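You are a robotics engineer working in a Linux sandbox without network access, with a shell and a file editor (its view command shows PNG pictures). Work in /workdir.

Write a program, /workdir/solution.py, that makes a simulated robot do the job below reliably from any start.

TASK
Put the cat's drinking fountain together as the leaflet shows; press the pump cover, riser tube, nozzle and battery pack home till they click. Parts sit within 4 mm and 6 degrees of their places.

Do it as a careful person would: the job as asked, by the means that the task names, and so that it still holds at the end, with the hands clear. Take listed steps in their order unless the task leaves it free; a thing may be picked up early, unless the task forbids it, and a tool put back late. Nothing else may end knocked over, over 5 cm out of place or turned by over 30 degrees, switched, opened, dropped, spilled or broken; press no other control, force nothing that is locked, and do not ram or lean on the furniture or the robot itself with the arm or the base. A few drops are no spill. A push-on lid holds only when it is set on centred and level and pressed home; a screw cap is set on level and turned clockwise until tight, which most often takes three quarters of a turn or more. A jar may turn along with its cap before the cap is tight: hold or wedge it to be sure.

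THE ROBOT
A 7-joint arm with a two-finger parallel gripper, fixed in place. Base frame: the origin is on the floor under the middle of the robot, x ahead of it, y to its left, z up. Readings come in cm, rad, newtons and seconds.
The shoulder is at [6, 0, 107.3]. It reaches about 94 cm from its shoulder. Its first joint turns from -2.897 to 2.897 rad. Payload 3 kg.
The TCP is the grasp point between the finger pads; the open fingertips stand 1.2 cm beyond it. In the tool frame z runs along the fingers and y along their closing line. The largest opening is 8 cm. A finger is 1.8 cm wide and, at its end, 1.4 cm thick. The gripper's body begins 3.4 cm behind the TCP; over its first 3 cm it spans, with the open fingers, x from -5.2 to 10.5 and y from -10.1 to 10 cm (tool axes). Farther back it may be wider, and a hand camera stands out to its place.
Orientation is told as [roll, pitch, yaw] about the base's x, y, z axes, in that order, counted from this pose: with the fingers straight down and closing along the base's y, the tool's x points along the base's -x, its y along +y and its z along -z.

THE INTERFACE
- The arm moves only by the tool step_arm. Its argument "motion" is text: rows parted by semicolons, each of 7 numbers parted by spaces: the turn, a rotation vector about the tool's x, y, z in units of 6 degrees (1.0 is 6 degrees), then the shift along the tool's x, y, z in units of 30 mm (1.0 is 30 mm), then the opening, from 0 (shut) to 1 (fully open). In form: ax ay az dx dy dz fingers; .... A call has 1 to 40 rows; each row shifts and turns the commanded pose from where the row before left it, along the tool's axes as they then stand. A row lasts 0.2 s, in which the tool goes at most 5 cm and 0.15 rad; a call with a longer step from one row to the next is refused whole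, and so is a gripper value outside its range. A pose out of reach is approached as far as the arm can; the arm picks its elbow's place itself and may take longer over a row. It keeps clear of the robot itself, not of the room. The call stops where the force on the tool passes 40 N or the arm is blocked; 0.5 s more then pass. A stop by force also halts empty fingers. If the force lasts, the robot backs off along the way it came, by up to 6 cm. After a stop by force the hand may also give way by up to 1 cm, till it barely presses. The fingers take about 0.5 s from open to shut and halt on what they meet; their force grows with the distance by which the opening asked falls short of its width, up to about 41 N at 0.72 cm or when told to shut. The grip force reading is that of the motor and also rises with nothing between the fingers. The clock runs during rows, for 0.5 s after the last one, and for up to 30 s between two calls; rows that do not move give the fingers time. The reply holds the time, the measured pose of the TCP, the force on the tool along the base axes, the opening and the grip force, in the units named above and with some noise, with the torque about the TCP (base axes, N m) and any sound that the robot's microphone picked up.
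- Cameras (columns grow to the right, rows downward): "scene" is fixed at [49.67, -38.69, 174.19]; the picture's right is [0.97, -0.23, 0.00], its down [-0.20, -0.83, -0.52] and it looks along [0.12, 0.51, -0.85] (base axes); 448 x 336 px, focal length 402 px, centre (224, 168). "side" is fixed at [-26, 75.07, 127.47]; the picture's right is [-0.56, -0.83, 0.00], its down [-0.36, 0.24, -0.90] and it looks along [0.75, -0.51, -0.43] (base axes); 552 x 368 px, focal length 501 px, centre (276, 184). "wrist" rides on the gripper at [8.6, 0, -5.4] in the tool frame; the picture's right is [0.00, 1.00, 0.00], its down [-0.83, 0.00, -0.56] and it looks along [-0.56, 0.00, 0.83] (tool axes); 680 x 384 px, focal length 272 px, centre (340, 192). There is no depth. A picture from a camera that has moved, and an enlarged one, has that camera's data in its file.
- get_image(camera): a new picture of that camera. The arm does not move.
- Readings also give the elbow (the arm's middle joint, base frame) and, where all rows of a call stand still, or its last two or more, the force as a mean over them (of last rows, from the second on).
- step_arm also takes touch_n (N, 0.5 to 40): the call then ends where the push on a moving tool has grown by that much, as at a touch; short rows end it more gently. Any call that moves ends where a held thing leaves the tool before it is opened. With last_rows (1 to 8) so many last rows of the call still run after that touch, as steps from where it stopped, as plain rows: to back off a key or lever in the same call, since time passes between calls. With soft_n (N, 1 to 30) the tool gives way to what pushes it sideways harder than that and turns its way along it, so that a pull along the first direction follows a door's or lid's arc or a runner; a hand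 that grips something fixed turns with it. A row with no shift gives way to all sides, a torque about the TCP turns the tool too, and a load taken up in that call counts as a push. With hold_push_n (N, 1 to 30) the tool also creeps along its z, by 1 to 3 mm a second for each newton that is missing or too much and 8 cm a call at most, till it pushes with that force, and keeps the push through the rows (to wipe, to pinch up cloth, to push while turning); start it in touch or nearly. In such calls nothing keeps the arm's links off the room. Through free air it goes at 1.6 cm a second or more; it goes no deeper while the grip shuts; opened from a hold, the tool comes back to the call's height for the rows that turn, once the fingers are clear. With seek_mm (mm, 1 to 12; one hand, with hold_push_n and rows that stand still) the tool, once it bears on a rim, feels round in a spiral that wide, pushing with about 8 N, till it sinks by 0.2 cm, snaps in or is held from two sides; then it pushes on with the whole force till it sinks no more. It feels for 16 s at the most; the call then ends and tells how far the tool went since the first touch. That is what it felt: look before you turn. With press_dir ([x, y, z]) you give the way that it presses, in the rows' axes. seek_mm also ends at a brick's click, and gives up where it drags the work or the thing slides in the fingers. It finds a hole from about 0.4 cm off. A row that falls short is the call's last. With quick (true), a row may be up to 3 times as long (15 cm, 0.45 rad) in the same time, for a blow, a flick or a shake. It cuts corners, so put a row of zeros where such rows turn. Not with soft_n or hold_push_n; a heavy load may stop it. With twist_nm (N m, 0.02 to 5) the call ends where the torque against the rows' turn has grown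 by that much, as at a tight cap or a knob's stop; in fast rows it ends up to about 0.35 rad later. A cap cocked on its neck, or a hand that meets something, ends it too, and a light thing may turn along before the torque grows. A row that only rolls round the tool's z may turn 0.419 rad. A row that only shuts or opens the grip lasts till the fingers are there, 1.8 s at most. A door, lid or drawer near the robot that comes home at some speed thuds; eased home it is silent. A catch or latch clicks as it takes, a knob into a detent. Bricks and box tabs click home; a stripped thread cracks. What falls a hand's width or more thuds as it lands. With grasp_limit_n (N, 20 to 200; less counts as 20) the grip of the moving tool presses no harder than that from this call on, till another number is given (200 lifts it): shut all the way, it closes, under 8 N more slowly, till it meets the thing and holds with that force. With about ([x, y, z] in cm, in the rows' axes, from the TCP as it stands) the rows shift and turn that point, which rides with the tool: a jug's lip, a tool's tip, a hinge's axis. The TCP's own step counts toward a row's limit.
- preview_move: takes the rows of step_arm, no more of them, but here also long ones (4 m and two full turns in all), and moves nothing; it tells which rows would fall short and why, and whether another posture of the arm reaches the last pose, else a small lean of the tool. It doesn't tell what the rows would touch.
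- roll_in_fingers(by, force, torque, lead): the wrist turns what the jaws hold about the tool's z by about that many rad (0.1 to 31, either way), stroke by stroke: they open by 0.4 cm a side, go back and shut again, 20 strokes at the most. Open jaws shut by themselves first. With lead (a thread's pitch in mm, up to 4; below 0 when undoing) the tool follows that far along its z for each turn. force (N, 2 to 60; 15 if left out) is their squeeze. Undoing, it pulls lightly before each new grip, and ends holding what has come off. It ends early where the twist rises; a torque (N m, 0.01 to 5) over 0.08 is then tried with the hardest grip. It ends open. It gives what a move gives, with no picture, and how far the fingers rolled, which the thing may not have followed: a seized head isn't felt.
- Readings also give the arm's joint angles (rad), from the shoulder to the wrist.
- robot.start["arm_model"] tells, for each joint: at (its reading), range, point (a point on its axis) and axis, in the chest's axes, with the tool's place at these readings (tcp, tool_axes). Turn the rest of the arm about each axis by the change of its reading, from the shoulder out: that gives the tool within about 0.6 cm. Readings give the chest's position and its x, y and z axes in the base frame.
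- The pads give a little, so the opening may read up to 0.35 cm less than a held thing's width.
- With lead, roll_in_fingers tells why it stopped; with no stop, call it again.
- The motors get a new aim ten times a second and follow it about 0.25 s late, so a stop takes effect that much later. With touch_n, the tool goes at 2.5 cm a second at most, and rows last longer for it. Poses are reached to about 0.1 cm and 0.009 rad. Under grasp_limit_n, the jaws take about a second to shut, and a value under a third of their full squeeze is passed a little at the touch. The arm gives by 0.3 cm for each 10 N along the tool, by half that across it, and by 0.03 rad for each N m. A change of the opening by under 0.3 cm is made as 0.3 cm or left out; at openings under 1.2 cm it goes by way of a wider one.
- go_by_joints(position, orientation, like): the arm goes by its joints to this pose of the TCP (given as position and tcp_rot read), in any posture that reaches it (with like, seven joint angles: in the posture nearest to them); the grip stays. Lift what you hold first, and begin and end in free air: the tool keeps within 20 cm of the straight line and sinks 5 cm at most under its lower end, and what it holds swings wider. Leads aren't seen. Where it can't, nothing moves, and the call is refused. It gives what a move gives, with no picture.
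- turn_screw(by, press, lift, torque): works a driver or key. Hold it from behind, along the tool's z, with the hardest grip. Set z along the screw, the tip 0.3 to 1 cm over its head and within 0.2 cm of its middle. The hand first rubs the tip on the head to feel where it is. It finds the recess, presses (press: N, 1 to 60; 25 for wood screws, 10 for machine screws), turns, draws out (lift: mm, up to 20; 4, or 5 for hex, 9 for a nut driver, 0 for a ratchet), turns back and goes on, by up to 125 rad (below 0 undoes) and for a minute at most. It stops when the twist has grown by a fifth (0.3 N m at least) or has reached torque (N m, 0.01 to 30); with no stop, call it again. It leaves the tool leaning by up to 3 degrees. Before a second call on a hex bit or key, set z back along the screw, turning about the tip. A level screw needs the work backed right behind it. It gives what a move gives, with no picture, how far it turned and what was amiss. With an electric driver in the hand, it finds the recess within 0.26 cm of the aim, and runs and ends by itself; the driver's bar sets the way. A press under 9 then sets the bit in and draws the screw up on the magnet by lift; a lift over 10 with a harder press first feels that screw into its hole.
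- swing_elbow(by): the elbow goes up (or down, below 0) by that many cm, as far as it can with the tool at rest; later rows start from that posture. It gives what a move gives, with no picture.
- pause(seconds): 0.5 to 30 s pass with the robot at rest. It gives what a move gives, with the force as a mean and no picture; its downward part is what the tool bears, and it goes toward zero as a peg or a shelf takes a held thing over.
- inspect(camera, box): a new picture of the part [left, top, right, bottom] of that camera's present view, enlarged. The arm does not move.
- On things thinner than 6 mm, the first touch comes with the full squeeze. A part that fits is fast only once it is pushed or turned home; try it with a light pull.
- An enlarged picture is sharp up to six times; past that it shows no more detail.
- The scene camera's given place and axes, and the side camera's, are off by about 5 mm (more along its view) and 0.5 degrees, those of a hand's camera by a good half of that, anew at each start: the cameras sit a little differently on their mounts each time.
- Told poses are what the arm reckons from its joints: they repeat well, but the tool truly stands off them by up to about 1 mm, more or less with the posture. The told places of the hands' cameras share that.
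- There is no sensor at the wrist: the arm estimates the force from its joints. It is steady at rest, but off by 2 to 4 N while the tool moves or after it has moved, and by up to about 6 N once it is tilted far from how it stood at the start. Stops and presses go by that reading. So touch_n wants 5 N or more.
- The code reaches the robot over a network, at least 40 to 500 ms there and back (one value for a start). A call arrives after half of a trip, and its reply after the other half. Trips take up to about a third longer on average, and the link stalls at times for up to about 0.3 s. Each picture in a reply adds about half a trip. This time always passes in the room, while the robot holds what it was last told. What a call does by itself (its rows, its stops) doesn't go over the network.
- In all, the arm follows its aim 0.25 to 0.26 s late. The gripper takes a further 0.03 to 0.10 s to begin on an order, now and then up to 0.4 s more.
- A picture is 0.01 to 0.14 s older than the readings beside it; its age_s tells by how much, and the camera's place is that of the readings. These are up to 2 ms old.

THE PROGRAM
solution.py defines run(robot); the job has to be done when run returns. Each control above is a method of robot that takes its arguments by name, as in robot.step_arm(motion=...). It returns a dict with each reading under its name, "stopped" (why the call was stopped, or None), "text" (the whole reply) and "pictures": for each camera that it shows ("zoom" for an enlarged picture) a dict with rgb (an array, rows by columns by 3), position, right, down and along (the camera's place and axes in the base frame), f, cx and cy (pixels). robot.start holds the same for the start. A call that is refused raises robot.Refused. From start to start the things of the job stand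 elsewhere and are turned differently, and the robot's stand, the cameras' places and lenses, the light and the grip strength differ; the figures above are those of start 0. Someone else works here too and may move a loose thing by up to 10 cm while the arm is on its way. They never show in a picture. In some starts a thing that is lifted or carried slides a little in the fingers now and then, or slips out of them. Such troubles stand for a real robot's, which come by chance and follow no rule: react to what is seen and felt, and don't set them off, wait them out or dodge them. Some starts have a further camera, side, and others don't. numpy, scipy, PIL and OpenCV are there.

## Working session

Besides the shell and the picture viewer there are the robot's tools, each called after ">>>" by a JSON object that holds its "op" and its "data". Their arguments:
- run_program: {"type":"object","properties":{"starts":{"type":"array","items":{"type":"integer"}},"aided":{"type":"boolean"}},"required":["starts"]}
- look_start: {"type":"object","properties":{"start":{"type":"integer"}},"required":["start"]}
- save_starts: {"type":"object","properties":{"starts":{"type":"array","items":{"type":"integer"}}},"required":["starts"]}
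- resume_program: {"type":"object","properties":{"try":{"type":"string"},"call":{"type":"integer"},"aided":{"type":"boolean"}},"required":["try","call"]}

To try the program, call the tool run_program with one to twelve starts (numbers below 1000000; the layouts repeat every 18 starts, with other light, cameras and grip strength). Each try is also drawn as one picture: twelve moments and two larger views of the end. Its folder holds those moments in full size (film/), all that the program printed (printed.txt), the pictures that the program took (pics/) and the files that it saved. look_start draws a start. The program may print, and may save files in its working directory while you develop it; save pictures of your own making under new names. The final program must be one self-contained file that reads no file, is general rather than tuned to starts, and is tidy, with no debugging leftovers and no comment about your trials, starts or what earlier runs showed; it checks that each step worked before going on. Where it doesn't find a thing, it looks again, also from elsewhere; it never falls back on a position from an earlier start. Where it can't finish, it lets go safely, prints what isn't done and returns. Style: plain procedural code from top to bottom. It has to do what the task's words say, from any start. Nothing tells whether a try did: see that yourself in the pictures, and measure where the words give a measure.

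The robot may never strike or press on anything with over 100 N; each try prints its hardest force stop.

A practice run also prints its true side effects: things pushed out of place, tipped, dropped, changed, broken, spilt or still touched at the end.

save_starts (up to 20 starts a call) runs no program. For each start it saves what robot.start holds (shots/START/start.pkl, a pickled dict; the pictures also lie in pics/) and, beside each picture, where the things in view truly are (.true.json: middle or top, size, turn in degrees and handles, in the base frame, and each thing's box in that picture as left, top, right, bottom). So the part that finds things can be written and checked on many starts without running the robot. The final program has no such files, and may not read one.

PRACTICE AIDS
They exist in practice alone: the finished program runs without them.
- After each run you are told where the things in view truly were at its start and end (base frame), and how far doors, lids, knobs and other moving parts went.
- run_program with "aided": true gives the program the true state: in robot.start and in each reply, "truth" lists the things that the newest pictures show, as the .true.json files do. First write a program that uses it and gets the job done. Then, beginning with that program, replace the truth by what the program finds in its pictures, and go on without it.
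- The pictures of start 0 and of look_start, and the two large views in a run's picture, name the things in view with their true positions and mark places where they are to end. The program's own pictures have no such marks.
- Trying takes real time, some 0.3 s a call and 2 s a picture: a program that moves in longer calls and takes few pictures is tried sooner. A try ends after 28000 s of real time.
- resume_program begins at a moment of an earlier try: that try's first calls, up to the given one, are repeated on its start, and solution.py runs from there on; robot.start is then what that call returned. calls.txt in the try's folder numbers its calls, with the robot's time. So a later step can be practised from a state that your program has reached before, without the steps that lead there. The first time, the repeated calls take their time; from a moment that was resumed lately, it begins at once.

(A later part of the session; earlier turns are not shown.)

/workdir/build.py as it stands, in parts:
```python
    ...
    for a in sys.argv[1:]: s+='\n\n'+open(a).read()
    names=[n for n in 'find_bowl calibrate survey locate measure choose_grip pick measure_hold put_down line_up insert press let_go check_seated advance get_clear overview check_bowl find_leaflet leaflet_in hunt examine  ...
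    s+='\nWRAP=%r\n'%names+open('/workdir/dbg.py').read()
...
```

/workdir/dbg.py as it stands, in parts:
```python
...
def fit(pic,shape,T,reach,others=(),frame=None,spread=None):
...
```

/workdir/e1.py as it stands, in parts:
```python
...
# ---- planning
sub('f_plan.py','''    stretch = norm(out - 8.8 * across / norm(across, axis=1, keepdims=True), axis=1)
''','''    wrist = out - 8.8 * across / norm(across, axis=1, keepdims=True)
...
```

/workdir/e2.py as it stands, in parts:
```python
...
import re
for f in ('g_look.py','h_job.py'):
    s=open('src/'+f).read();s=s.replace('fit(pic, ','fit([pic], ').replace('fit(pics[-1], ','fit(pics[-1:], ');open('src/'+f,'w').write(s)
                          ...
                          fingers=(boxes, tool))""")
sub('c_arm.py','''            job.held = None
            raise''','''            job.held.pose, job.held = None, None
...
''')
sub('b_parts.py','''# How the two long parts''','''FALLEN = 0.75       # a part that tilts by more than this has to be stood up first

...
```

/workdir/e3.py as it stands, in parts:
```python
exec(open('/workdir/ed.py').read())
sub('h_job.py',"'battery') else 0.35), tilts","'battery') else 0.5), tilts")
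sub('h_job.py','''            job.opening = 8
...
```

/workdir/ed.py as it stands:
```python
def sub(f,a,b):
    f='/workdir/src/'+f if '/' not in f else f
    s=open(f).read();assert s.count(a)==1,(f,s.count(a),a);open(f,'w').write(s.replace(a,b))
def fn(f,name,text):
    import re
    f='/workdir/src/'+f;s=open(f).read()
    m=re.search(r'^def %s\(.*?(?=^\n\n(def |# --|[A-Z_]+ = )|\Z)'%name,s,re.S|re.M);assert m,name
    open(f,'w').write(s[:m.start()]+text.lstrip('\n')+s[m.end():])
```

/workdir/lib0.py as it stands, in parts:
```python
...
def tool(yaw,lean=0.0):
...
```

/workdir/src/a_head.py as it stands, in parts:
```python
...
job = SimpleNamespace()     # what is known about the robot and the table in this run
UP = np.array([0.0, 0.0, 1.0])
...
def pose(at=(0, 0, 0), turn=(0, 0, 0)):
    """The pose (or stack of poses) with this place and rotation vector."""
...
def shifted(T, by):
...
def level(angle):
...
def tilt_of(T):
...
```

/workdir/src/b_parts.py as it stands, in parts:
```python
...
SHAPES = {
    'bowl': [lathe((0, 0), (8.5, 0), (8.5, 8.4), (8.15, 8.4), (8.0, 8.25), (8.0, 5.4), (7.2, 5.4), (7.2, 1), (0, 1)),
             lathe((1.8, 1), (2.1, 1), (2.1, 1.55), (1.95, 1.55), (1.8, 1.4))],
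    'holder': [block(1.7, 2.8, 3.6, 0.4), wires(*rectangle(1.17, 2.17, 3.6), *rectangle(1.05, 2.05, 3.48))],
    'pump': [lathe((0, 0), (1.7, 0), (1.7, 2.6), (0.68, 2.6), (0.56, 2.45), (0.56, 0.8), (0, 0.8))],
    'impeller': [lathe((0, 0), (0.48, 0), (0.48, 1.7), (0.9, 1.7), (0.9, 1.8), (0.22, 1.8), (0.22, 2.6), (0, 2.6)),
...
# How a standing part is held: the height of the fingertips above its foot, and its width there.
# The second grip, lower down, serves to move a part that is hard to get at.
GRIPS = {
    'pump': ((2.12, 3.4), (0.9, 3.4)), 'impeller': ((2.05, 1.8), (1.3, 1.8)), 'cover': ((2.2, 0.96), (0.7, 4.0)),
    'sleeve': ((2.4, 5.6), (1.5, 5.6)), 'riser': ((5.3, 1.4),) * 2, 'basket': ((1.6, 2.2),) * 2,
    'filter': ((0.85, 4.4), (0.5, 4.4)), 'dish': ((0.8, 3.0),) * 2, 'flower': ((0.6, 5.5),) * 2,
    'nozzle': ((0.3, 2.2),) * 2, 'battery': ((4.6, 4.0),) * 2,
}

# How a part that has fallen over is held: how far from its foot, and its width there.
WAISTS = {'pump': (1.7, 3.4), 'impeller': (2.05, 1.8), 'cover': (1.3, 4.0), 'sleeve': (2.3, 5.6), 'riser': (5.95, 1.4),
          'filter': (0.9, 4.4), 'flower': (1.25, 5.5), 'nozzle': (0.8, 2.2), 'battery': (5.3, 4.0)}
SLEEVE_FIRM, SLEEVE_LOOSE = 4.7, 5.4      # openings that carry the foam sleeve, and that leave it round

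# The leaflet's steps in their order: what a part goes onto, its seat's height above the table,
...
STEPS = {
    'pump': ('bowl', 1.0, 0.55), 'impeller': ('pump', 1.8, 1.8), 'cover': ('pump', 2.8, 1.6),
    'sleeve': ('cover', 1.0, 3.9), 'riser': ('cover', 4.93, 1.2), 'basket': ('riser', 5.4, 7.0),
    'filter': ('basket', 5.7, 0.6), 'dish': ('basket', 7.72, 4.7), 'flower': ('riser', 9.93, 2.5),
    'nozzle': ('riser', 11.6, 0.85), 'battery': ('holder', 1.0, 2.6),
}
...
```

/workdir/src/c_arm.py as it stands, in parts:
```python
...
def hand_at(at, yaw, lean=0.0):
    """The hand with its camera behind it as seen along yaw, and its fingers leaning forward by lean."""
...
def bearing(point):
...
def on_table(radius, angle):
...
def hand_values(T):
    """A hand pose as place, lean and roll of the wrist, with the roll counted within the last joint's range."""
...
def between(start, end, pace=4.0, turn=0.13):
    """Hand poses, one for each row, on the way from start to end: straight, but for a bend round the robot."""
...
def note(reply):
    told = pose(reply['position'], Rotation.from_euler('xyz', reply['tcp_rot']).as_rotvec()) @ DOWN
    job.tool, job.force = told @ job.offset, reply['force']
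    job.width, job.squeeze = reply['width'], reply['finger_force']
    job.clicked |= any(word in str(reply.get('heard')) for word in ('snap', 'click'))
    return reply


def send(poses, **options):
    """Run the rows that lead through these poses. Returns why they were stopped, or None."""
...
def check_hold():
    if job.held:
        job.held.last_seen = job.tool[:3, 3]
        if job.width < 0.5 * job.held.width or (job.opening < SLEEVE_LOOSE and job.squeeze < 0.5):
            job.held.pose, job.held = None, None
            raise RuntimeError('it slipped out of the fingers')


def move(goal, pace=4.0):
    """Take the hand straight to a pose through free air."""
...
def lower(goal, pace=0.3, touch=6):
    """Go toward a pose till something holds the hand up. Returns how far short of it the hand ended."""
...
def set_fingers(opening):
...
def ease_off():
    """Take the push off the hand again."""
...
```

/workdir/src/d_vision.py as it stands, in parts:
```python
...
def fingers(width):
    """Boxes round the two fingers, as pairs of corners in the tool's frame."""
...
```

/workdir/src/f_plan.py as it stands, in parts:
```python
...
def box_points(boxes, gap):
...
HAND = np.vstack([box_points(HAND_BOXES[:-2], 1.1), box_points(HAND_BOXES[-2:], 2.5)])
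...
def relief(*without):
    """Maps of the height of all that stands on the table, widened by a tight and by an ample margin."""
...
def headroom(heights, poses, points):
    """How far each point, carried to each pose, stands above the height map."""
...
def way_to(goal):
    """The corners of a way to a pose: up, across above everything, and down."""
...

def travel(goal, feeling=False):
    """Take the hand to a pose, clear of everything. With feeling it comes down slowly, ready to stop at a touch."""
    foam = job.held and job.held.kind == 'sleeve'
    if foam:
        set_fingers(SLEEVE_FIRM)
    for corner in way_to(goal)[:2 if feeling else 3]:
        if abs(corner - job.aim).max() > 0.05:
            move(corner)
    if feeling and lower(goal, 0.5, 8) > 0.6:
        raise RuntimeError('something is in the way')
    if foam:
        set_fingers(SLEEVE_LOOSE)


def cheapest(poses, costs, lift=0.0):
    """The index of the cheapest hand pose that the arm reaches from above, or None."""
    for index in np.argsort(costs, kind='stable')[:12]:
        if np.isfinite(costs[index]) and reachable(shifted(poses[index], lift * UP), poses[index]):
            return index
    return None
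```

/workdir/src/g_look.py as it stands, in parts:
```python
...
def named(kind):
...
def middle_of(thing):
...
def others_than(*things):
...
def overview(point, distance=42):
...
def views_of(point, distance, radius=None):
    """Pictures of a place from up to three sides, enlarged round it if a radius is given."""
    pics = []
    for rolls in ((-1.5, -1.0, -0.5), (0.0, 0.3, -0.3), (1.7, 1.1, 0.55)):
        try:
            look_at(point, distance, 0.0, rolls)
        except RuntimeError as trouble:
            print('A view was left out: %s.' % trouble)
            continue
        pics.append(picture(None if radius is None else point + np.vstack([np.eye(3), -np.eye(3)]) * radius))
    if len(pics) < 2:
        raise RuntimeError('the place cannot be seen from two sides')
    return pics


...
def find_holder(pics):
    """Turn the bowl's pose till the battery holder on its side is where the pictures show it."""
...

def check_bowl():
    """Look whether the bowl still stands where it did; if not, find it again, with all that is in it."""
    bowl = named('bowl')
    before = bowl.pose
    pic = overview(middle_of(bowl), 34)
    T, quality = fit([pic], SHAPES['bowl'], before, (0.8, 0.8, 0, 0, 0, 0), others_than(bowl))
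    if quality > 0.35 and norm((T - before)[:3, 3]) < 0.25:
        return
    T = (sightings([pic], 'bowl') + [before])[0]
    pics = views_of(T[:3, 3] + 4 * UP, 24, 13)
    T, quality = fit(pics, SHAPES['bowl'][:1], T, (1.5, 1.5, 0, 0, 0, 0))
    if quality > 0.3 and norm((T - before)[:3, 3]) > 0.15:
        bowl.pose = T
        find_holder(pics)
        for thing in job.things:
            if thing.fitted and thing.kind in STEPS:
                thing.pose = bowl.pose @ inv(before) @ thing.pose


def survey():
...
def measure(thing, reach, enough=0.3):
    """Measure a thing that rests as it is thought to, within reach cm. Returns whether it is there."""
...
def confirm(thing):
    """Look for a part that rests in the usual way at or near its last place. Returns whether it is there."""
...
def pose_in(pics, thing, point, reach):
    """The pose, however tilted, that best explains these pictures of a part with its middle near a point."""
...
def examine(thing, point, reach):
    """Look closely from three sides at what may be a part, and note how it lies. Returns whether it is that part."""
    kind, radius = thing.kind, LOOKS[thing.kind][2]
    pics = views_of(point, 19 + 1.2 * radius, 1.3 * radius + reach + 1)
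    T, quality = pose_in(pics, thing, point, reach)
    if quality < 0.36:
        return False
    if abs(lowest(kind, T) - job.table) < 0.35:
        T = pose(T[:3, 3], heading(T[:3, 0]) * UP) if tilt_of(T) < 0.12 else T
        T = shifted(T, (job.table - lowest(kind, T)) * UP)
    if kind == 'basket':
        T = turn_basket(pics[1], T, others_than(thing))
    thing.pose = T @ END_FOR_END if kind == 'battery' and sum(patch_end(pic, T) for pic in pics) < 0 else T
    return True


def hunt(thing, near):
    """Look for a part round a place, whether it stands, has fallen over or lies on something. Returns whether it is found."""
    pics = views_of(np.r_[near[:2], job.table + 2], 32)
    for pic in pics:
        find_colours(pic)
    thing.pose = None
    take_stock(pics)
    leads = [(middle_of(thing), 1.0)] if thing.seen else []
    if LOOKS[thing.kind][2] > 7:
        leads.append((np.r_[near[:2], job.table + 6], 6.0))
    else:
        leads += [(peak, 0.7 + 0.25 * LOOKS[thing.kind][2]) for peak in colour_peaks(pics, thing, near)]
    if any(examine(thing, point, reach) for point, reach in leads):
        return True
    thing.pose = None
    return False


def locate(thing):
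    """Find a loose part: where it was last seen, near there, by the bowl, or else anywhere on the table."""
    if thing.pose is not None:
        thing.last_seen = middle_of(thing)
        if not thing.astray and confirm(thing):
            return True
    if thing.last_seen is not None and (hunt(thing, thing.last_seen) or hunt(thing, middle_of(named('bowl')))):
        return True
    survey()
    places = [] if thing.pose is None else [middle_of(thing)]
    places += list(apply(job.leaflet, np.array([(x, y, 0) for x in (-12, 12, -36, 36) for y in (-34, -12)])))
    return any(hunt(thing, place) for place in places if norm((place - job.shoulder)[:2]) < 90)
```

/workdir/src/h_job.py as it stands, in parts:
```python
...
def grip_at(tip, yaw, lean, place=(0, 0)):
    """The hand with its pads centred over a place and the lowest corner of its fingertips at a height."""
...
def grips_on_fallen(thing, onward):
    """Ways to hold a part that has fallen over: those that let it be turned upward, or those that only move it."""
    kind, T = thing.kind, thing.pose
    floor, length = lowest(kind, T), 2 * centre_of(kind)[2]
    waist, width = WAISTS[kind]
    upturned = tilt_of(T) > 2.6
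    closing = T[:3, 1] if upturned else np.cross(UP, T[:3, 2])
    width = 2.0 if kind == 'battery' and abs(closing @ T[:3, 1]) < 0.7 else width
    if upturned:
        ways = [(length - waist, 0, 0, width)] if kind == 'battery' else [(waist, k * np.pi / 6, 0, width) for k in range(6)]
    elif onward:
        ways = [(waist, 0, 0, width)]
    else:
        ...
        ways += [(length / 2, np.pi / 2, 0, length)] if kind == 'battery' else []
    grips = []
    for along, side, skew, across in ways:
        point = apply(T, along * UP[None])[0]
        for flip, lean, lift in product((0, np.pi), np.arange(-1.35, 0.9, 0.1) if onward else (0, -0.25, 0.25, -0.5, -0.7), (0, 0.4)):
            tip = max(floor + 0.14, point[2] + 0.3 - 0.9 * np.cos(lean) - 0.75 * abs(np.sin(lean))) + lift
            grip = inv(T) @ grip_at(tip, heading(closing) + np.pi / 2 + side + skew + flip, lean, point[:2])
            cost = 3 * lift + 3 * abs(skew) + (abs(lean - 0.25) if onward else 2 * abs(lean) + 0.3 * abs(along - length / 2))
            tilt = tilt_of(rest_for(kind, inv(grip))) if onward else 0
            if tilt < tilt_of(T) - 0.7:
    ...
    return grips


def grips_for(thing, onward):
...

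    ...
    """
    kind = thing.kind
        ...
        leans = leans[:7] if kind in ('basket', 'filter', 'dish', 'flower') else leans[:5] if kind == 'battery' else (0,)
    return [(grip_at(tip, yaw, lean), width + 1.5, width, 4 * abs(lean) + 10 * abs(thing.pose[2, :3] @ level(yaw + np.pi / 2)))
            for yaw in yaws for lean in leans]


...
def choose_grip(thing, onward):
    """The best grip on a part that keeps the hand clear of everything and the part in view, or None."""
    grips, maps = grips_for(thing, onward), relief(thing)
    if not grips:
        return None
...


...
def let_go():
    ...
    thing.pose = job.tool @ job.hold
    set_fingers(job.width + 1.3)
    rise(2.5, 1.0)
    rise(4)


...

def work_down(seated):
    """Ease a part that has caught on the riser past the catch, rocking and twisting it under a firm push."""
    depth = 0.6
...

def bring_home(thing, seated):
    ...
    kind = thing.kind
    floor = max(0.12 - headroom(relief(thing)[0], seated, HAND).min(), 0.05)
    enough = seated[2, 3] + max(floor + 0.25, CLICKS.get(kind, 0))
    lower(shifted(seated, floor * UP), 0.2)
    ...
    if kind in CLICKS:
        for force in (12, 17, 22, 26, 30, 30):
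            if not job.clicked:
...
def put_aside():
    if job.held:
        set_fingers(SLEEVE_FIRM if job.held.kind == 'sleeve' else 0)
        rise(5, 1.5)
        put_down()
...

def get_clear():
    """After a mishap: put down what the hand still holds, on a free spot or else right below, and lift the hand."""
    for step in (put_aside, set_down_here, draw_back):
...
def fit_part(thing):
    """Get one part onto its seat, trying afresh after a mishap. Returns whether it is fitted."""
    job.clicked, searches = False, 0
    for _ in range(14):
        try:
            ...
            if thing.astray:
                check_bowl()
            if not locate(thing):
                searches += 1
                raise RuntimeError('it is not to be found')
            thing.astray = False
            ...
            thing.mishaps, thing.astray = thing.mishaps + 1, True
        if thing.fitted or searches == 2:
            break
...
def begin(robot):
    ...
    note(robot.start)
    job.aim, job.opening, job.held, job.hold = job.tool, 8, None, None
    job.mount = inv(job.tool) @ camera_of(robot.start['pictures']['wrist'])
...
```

>>> {"op": "resume_program", "data": {"try": "046_start17", "call": 531, "aided": true}}

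```text
start 17: the program ran to its end; ended at 733 s after 5 calls; force stops 0; side effects: wj battery is still touched; picture: runs/052_start17/film.png
truly, at the start (base frame, cm): cat fountain bowl middle [23.1, 46.6, 78.2], turned 65.0 degrees; fountain pump middle [33.1, 64.2, 75.3], turned -9.0 degrees; impeller middle [-0.6, 77.6, 75.3], turned 65.0 degrees; foam sleeve middle [12.8, 75.6, 75.7], turned -39.0 degrees; filter basket middle [-16.2, 68.3, 75.7], turned -130.0 degrees; carbon filter middle [36.8, 72.4, 74.8], turned -41.0 degrees; carbon filter middle [66.2, 43.6, 74.8], turned 154.0 degrees; carbon filter middle [41.1, 43.4, 74.8], turned -103.0 degrees; steel drinking dish middle [51.0, 69.5, 75.1], turned -3.0 degrees; flower spout middle [65.8, 56.7, 74.8], turned -57.0 degrees; pump cover middle [1.7, 65.5, 75.6], turned -117.0 degrees; riser tube middle [-9.6, 52.7, 74.9], turned 45.0 degrees; nozzle middle [56.9, 57.1, 74.8], turned -28.0 degrees; battery pack middle [28.1, 71.4, 75.0], turned -148.0 degrees; small drying block middle [-0.5, 47.8, 74.8], turned 0.0 degrees
truly, at the end (base frame, cm): cat fountain bowl middle [23.1, 46.6, 78.2], turned 65.0 degrees; fountain pump middle [22.2, 45.0, 76.3], turned 14.0 degrees; impeller middle [22.2, 44.9, 77.1], turned 51.0 degrees; foam sleeve middle [22.3, 45.0, 76.7], turned -85.0 degrees; filter basket middle [22.2, 45.0, 81.1], turned -177.0 degrees; carbon filter middle [25.9, 47.5, 80.5], turned 158.0 degrees; carbon filter middle [22.4, 40.5, 80.5], turned -142.0 degrees; steel drinking dish middle [22.2, 45.0, 82.8], turned 31.0 degrees; flower spout middle [22.2, 45.1, 84.7], turned -37.0 degrees; pump cover middle [22.2, 45.0, 78.4], turned -133.0 degrees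; riser tube middle [22.2, 45.0, 82.7], turned 37.0 degrees; nozzle middle [22.2, 45.0, 86.5], turned -9.0 degrees; battery pack middle [26.8, 54.5, 78.2], turned -115.0 degrees; small drying block middle [-0.5, 47.8, 74.8], turned 0.0 degrees; fountain leaflet middle [21.9, 92.7, 87.3], turned -4.0 degrees
[26.9 54.6 81.6] [-1.6, 0.4, 2.4] [([23.1, 46.6, 78.2], 65.0, 0), ([26.8, 54.5, 79.0], -115.0, 2)]
12 [26.9  54.62 81.6 ] [-2.4, -3.9, 11.8] False
17 [26.89 54.62 81.55] [-2.8, -5.8, 16.6] False
22 [26.85 54.57 80.8 ] [0.1, -6.5, 17.3] True
[([23.1, 46.6, 78.2], 65.0, 0), ([26.8, 54.5, 78.2], -115.0, 2)]
calls 5 pics 0 cpu 0 t 733.3
```

```bash
cd /workdir && cp -r src src_046 && python3 - <<'E'
exec(open('ed.py').read())
# ---- parts
sub('b_parts.py',"""# The second grip, lower down, serves to move a part that is hard to get at.
""","""# The second grip, lower down, serves to move a part that is hard to get at.
""")
sub('b_parts.py',"'sleeve': ((2.4, 5.6), (1.5, 5.6))","'sleeve': ((2.5, 0.8), (2.0, 0.8))")
sub('b_parts.py',"""SLEEVE_FIRM, SLEEVE_LOOSE = 4.7, 5.4      # openings that carry the foam sleeve, and that leave it round
""","")
sub('b_parts.py',"""    'nozzle': ((0.3, 2.2),) * 2, 'battery': ((4.6, 4.0),) * 2,
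}
""","""    'nozzle': ((0.3, 2.2),) * 2, 'battery': ((4.6, 4.0),) * 2,
}
WALL = 2.4      # the foam sleeve is taken by its wall, this far from its axis, so that it stays round
""")
# ---- arm
sub('c_arm.py',"job.width, job.squeeze = reply['width'], reply['finger_force']","job.width, job.squeeze, job.joints = reply['width'], reply['finger_force'], reply['joint angles']")
sub('c_arm.py',"if job.width < 0.5 * job.held.width or (job.opening < SLEEVE_LOOSE and job.squeeze < 0.5):","if job.width < 0.5 * job.gripped or job.squeeze < 0.5:")
fn('c_arm.py','push','''
def push(force, **options):
    """Push straight down with a force, giving way to what pushes the hand sideways."""
    eased = shifted(job.aim, np.multiply(job.force, (0.012, 0.012, 0)))
    send([eased] * 10, hold_push_n=force, press_dir=[float(v) for v in -job.tool[2, :3]], **options)
''')
# ---- plan
fn('f_plan.py','travel','''
def travel(goal, feeling=False):
    """Take the hand to a pose, clear of everything. With feeling it comes down slowly, ready to stop at a touch."""
    for corner in way_to(goal)[:2 if feeling else 3]:
        if abs(corner - job.aim).max() > 0.05:
            move(corner)
    if feeling and lower(goal, 0.5, 8) > 0.6:
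        raise RuntimeError('something is in the way')


def unwind():
    """Bring the arm back into its usual posture if its first joint has wandered far from the hand's bearing."""
    toward = bearing(job.tool[:3, 3])
    if abs(job.joints[0] - toward) > 1.3:
        radius = np.clip(norm((job.tool[:3, 3] - job.shoulder)[:2]), 36, 50)
        travel(hand_at(on_table(radius, toward) + 36 * UP, toward))
        place = [float(v) for v in on_table(50, job.toward) + 36 * UP]
        toward = float(job.toward)
        note(job.robot.go_by_joints(position=place, orientation=[0, 0, toward], like=[toward, 0, 0, 2.2, 0, 1.1, 0]))
        job.aim = job.tool
        check_hold()
''')
sub('f_plan.py','''or None."""
    for index in np.argsort(costs, kind='stable')[:12]:''','''or None."""
    unwind()
    for index in np.argsort(costs, kind='stable')[:12]:''')
# ---- look
sub('g_look.py','''    if len(pics) < 2:
        raise RuntimeError('the place cannot be seen from two sides')
    return pics''','''    return pics''')
fn('g_look.py','check_bowl','''
def check_bowl():
    """Look whether the bowl still stands where it did; if not, find it again, with all that is in it."""
    bowl = named('bowl')
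    top, before = named('dish') if named('dish').fitted else bowl, bowl.pose
    pic = overview(middle_of(top), 38)
    T, quality = fit([pic], SHAPES[top.kind], top.pose, (0.8, 0.8, 0, 0, 0, 0), others_than(top))
    if quality > 0.35 and norm((T - top.pose)[:3, 3]) < 0.3:
        return
    T = fit([pic], SHAPES[top.kind][:1], top.pose, (11, 11, 0, 0, 0, 0))[0]
    pics = views_of(np.r_[T[:2, 3], job.table + 5], 24, 13)
    T, quality = fit(pics, SHAPES[top.kind][:1], T, (1.5, 1.5, 0, 0, 0, 0))
    if quality > 0.35 and norm((T - top.pose)[:3, 3]) > 0.2:
        bowl.pose = shifted(before, (T - top.pose)[:3, 3])
        find_holder(pics)
        for thing in job.things:
            if thing.fitted and thing.kind in STEPS:
                thing.pose = bowl.pose @ inv(before) @ thing.pose
''')
sub('g_look.py','''    T, quality = pose_in(pics, thing, point, reach)
''','''    T, quality = pose_in(pics, thing, point, reach) if len(pics) > 1 else (None, 0)
''')
sub('g_look.py','''    else:
        leads += [(peak''','''    elif len(pics) > 1:
        leads += [(peak''')
sub('g_look.py','''        if not thing.astray and confirm(thing):
''','''        if examine(thing, thing.last_seen, 1.0) if thing.astray else confirm(thing):
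''')
# ---- job
sub('h_job.py','''        for flip, lean, lift in product((0, np.pi), np.arange(-1.35, 0.9, 0.1) if onward else (0, -0.25, 0.25, -0.5, -0.7), (0, 0.4)):
''','''        for flip, lean, lift in product((0, np.pi), leans, lifts):
''')
sub('h_job.py','''    grips = []
    for along, side''','''    leans = np.arange(-1.35, 0.9, 0.1) if onward else (0, -0.25, 0.25, -0.5, -0.7)
    lifts, grips = (0, 0.4, 0.8) if width > 4.2 else (0, 0.4), []
    for along, side''')
sub('h_job.py','''    return [(grip_at(tip, yaw, lean), width + 1.5, width, 4 * abs(lean) + 10 * abs(thing.pose[2, :3] @ level(yaw + np.pi / 2)))
            for yaw in yaws for lean in leans]
''','''    grips = []
    for yaw, lean, aside in product(yaws, leans, (WALL, -WALL) if kind == 'sleeve' else (0,)):
        closing = level(yaw + np.pi / 2)
        cost = 4 * abs(lean) + 10 * abs(thing.pose[2, :3] @ closing)
        grips.append((grip_at(tip, yaw, lean, aside * closing[:2]), width + 1.5, width, cost))
    return grips
''')
fn('h_job.py','pick','''
def find_flats():
    """Grip the standing riser afresh in small turns till the pads lie on two of its flats, where it is thinnest."""
    step = 0.105 * np.sign(hand_values(job.aim)[6] - 0.785)
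    widths = [job.width]
    while len(widths) < 5 or (job.width > min(widths) + 0.005 and len(widths) < 11):
        set_fingers(2.0)
        send([job.aim @ pose(turn=step * UP)])
        set_fingers(0)
        widths.append(job.width)


def pick(thing, grip, opening, width):
    """Look at a part once more from just above it and take it. Returns False if it lies the other way round."""
    before = thing.pose
    job.opening = min(opening, 8)
    travel(shifted(before @ grip, 5 * UP))
    if not measure(thing, 0.8):
        thing.pose, thing.last_seen = None, middle_of(thing)
        raise RuntimeError('it is no longer where it was')
    if (thing.pose[:3, 2] @ before[:3, 2]) < 0.9:
        return False
    goal = thing.pose @ grip
    move(shifted(goal, 3 * UP))
    if lower(goal, 0.5, 7) > 0.3:
        raise RuntimeError('the hand met something on its way down')
    foam = thing.kind == 'sleeve'
    set_fingers(max(width - 1.2, 0) if foam else 0)
    slack = 1.2 if foam else 0.5 + 0.6 * (opening > width + 2)
    if abs(job.width - (width - 0.15)) > slack or job.width < 0.1 or job.squeeze < 1.5:
        raise RuntimeError('the fingers missed it')
    hold = inv(job.tool) @ thing.pose
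    swing = np.cross(hold[:3, 2], (0, 1, 0))
    if width < 6:
        hold = pose(turn=-np.arcsin(hold[1, 2]) * swing / norm(swing)) @ hold
    hold[1, 3] -= (hold @ grip @ pose(0.3 * UP))[1, 3]
    if thing.kind == 'riser' and tilt_of(thing.pose) < 0.1:
        find_flats()
    job.held, job.hold, job.gripped, thing.width = thing, hold, job.width, width
    return True
''')
sub('h_job.py',"    set_fingers(job.width + 1.3)\n","    set_fingers(max(job.width + 1.3, thing.width + 1))\n")
fn('h_job.py','work_down','''
def work_down(goal):
    """Ease a part that has caught on the riser past the catch, rocking and twisting it under a firm push."""
    heights = []
    while job.tool[2, 3] > goal[2, 3] + 0.3 and len(heights) < 14:
        heights.append(job.tool[2, 3])
        if len(heights) > 4 and heights[-5] < heights[-1] + 0.1:
            break
        pressed = shifted(goal, max(heights[-1] - goal[2, 3] - min(0.45 + 0.15 * len(heights), 0.9), 0) * UP)
        pivot = pose((pressed @ job.hold)[:3, 3] + UP)
        turns = (*0.04 * level(len(heights) + np.arange(5) * np.pi / 2), (-1) ** len(heights) * 0.5 * UP, 0 * UP)
        way = [job.aim, pressed] + [pivot @ pose(turn=turn) @ inv(pivot) @ pressed for turn in turns]
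        send([T for a, b in zip(way, way[1:]) for T in between(a, b, 0.3, 0.08)] + [pressed] * 2)
        check_hold()
        if job.force[2] < 7:
            lower(goal, 0.2)
    ease_off()
''')
sub('h_job.py','''    floor = max(0.12 - headroom(relief(thing)[0], seated, HAND).min(), 0.05)
''','''    points = np.vstack([HAND, box_points(fingers(2), 0.3)]) if kind == 'sleeve' else HAND
    floor = max(0.12 - headroom(relief(thing)[0], seated, points).min(), 0.05)
''')
sub('h_job.py',"        work_down(seated)\n","        work_down(shifted(seated, floor * UP))\n")
sub('h_job.py',"for force in (12, 17, 22, 26, 30, 30):","for force in (12, 17, 22, 26, 30, 30, 30):")
sub('h_job.py',"        set_fingers(SLEEVE_FIRM if job.held.kind == 'sleeve' else 0)\n","")
sub('h_job.py',"job.aim, job.opening, job.held, job.hold = job.tool, 8, None, None","job.aim, job.opening, job.held, job.hold, job.gripped = job.tool, 8, None, None, 0")
sub('h_job.py','''    job.clicked, searches = False, 0
    for _ in range(14):''','''    job.clicked, troubles = False, []
    for _ in range(14):''')
sub('h_job.py','''                searches += 1
''','')
sub('h_job.py','''            get_clear()
            thing.mishaps''','''            troubles.append(str(trouble))
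            get_clear()
            thing.mishaps''')
sub('h_job.py',"if thing.fitted or searches == 2:","if thing.fitted or troubles.count('it is not to be found') == 2 or troubles.count('the hand cannot get at it') == 4:")
E
sed -i 's/work_down bring_home/work_down bring_home find_flats/' build.py; python3 build.py final && python3 lint.py; python3 build.py
```

```text
1633 lines
unused ['run']
long [123, 818]
1710 lines
```

```bash
cd /workdir && python3 - <<'E'
exec(open('ed.py').read())
sub('h_job.py','''    if thing.kind == 'riser' and tilt_of(thing.pose) < 0.1:
        find_flats()
    job.held, job.hold, job.gripped, thing.width = thing, hold, job.width, width
''','''    job.held, job.hold, job.gripped, thing.width = thing, hold, job.width, width
    if thing.kind == 'riser' and tilt_of(thing.pose) < 0.1:
        find_flats()
''')
E
python3 build.py
```

```text
1710 lines
```

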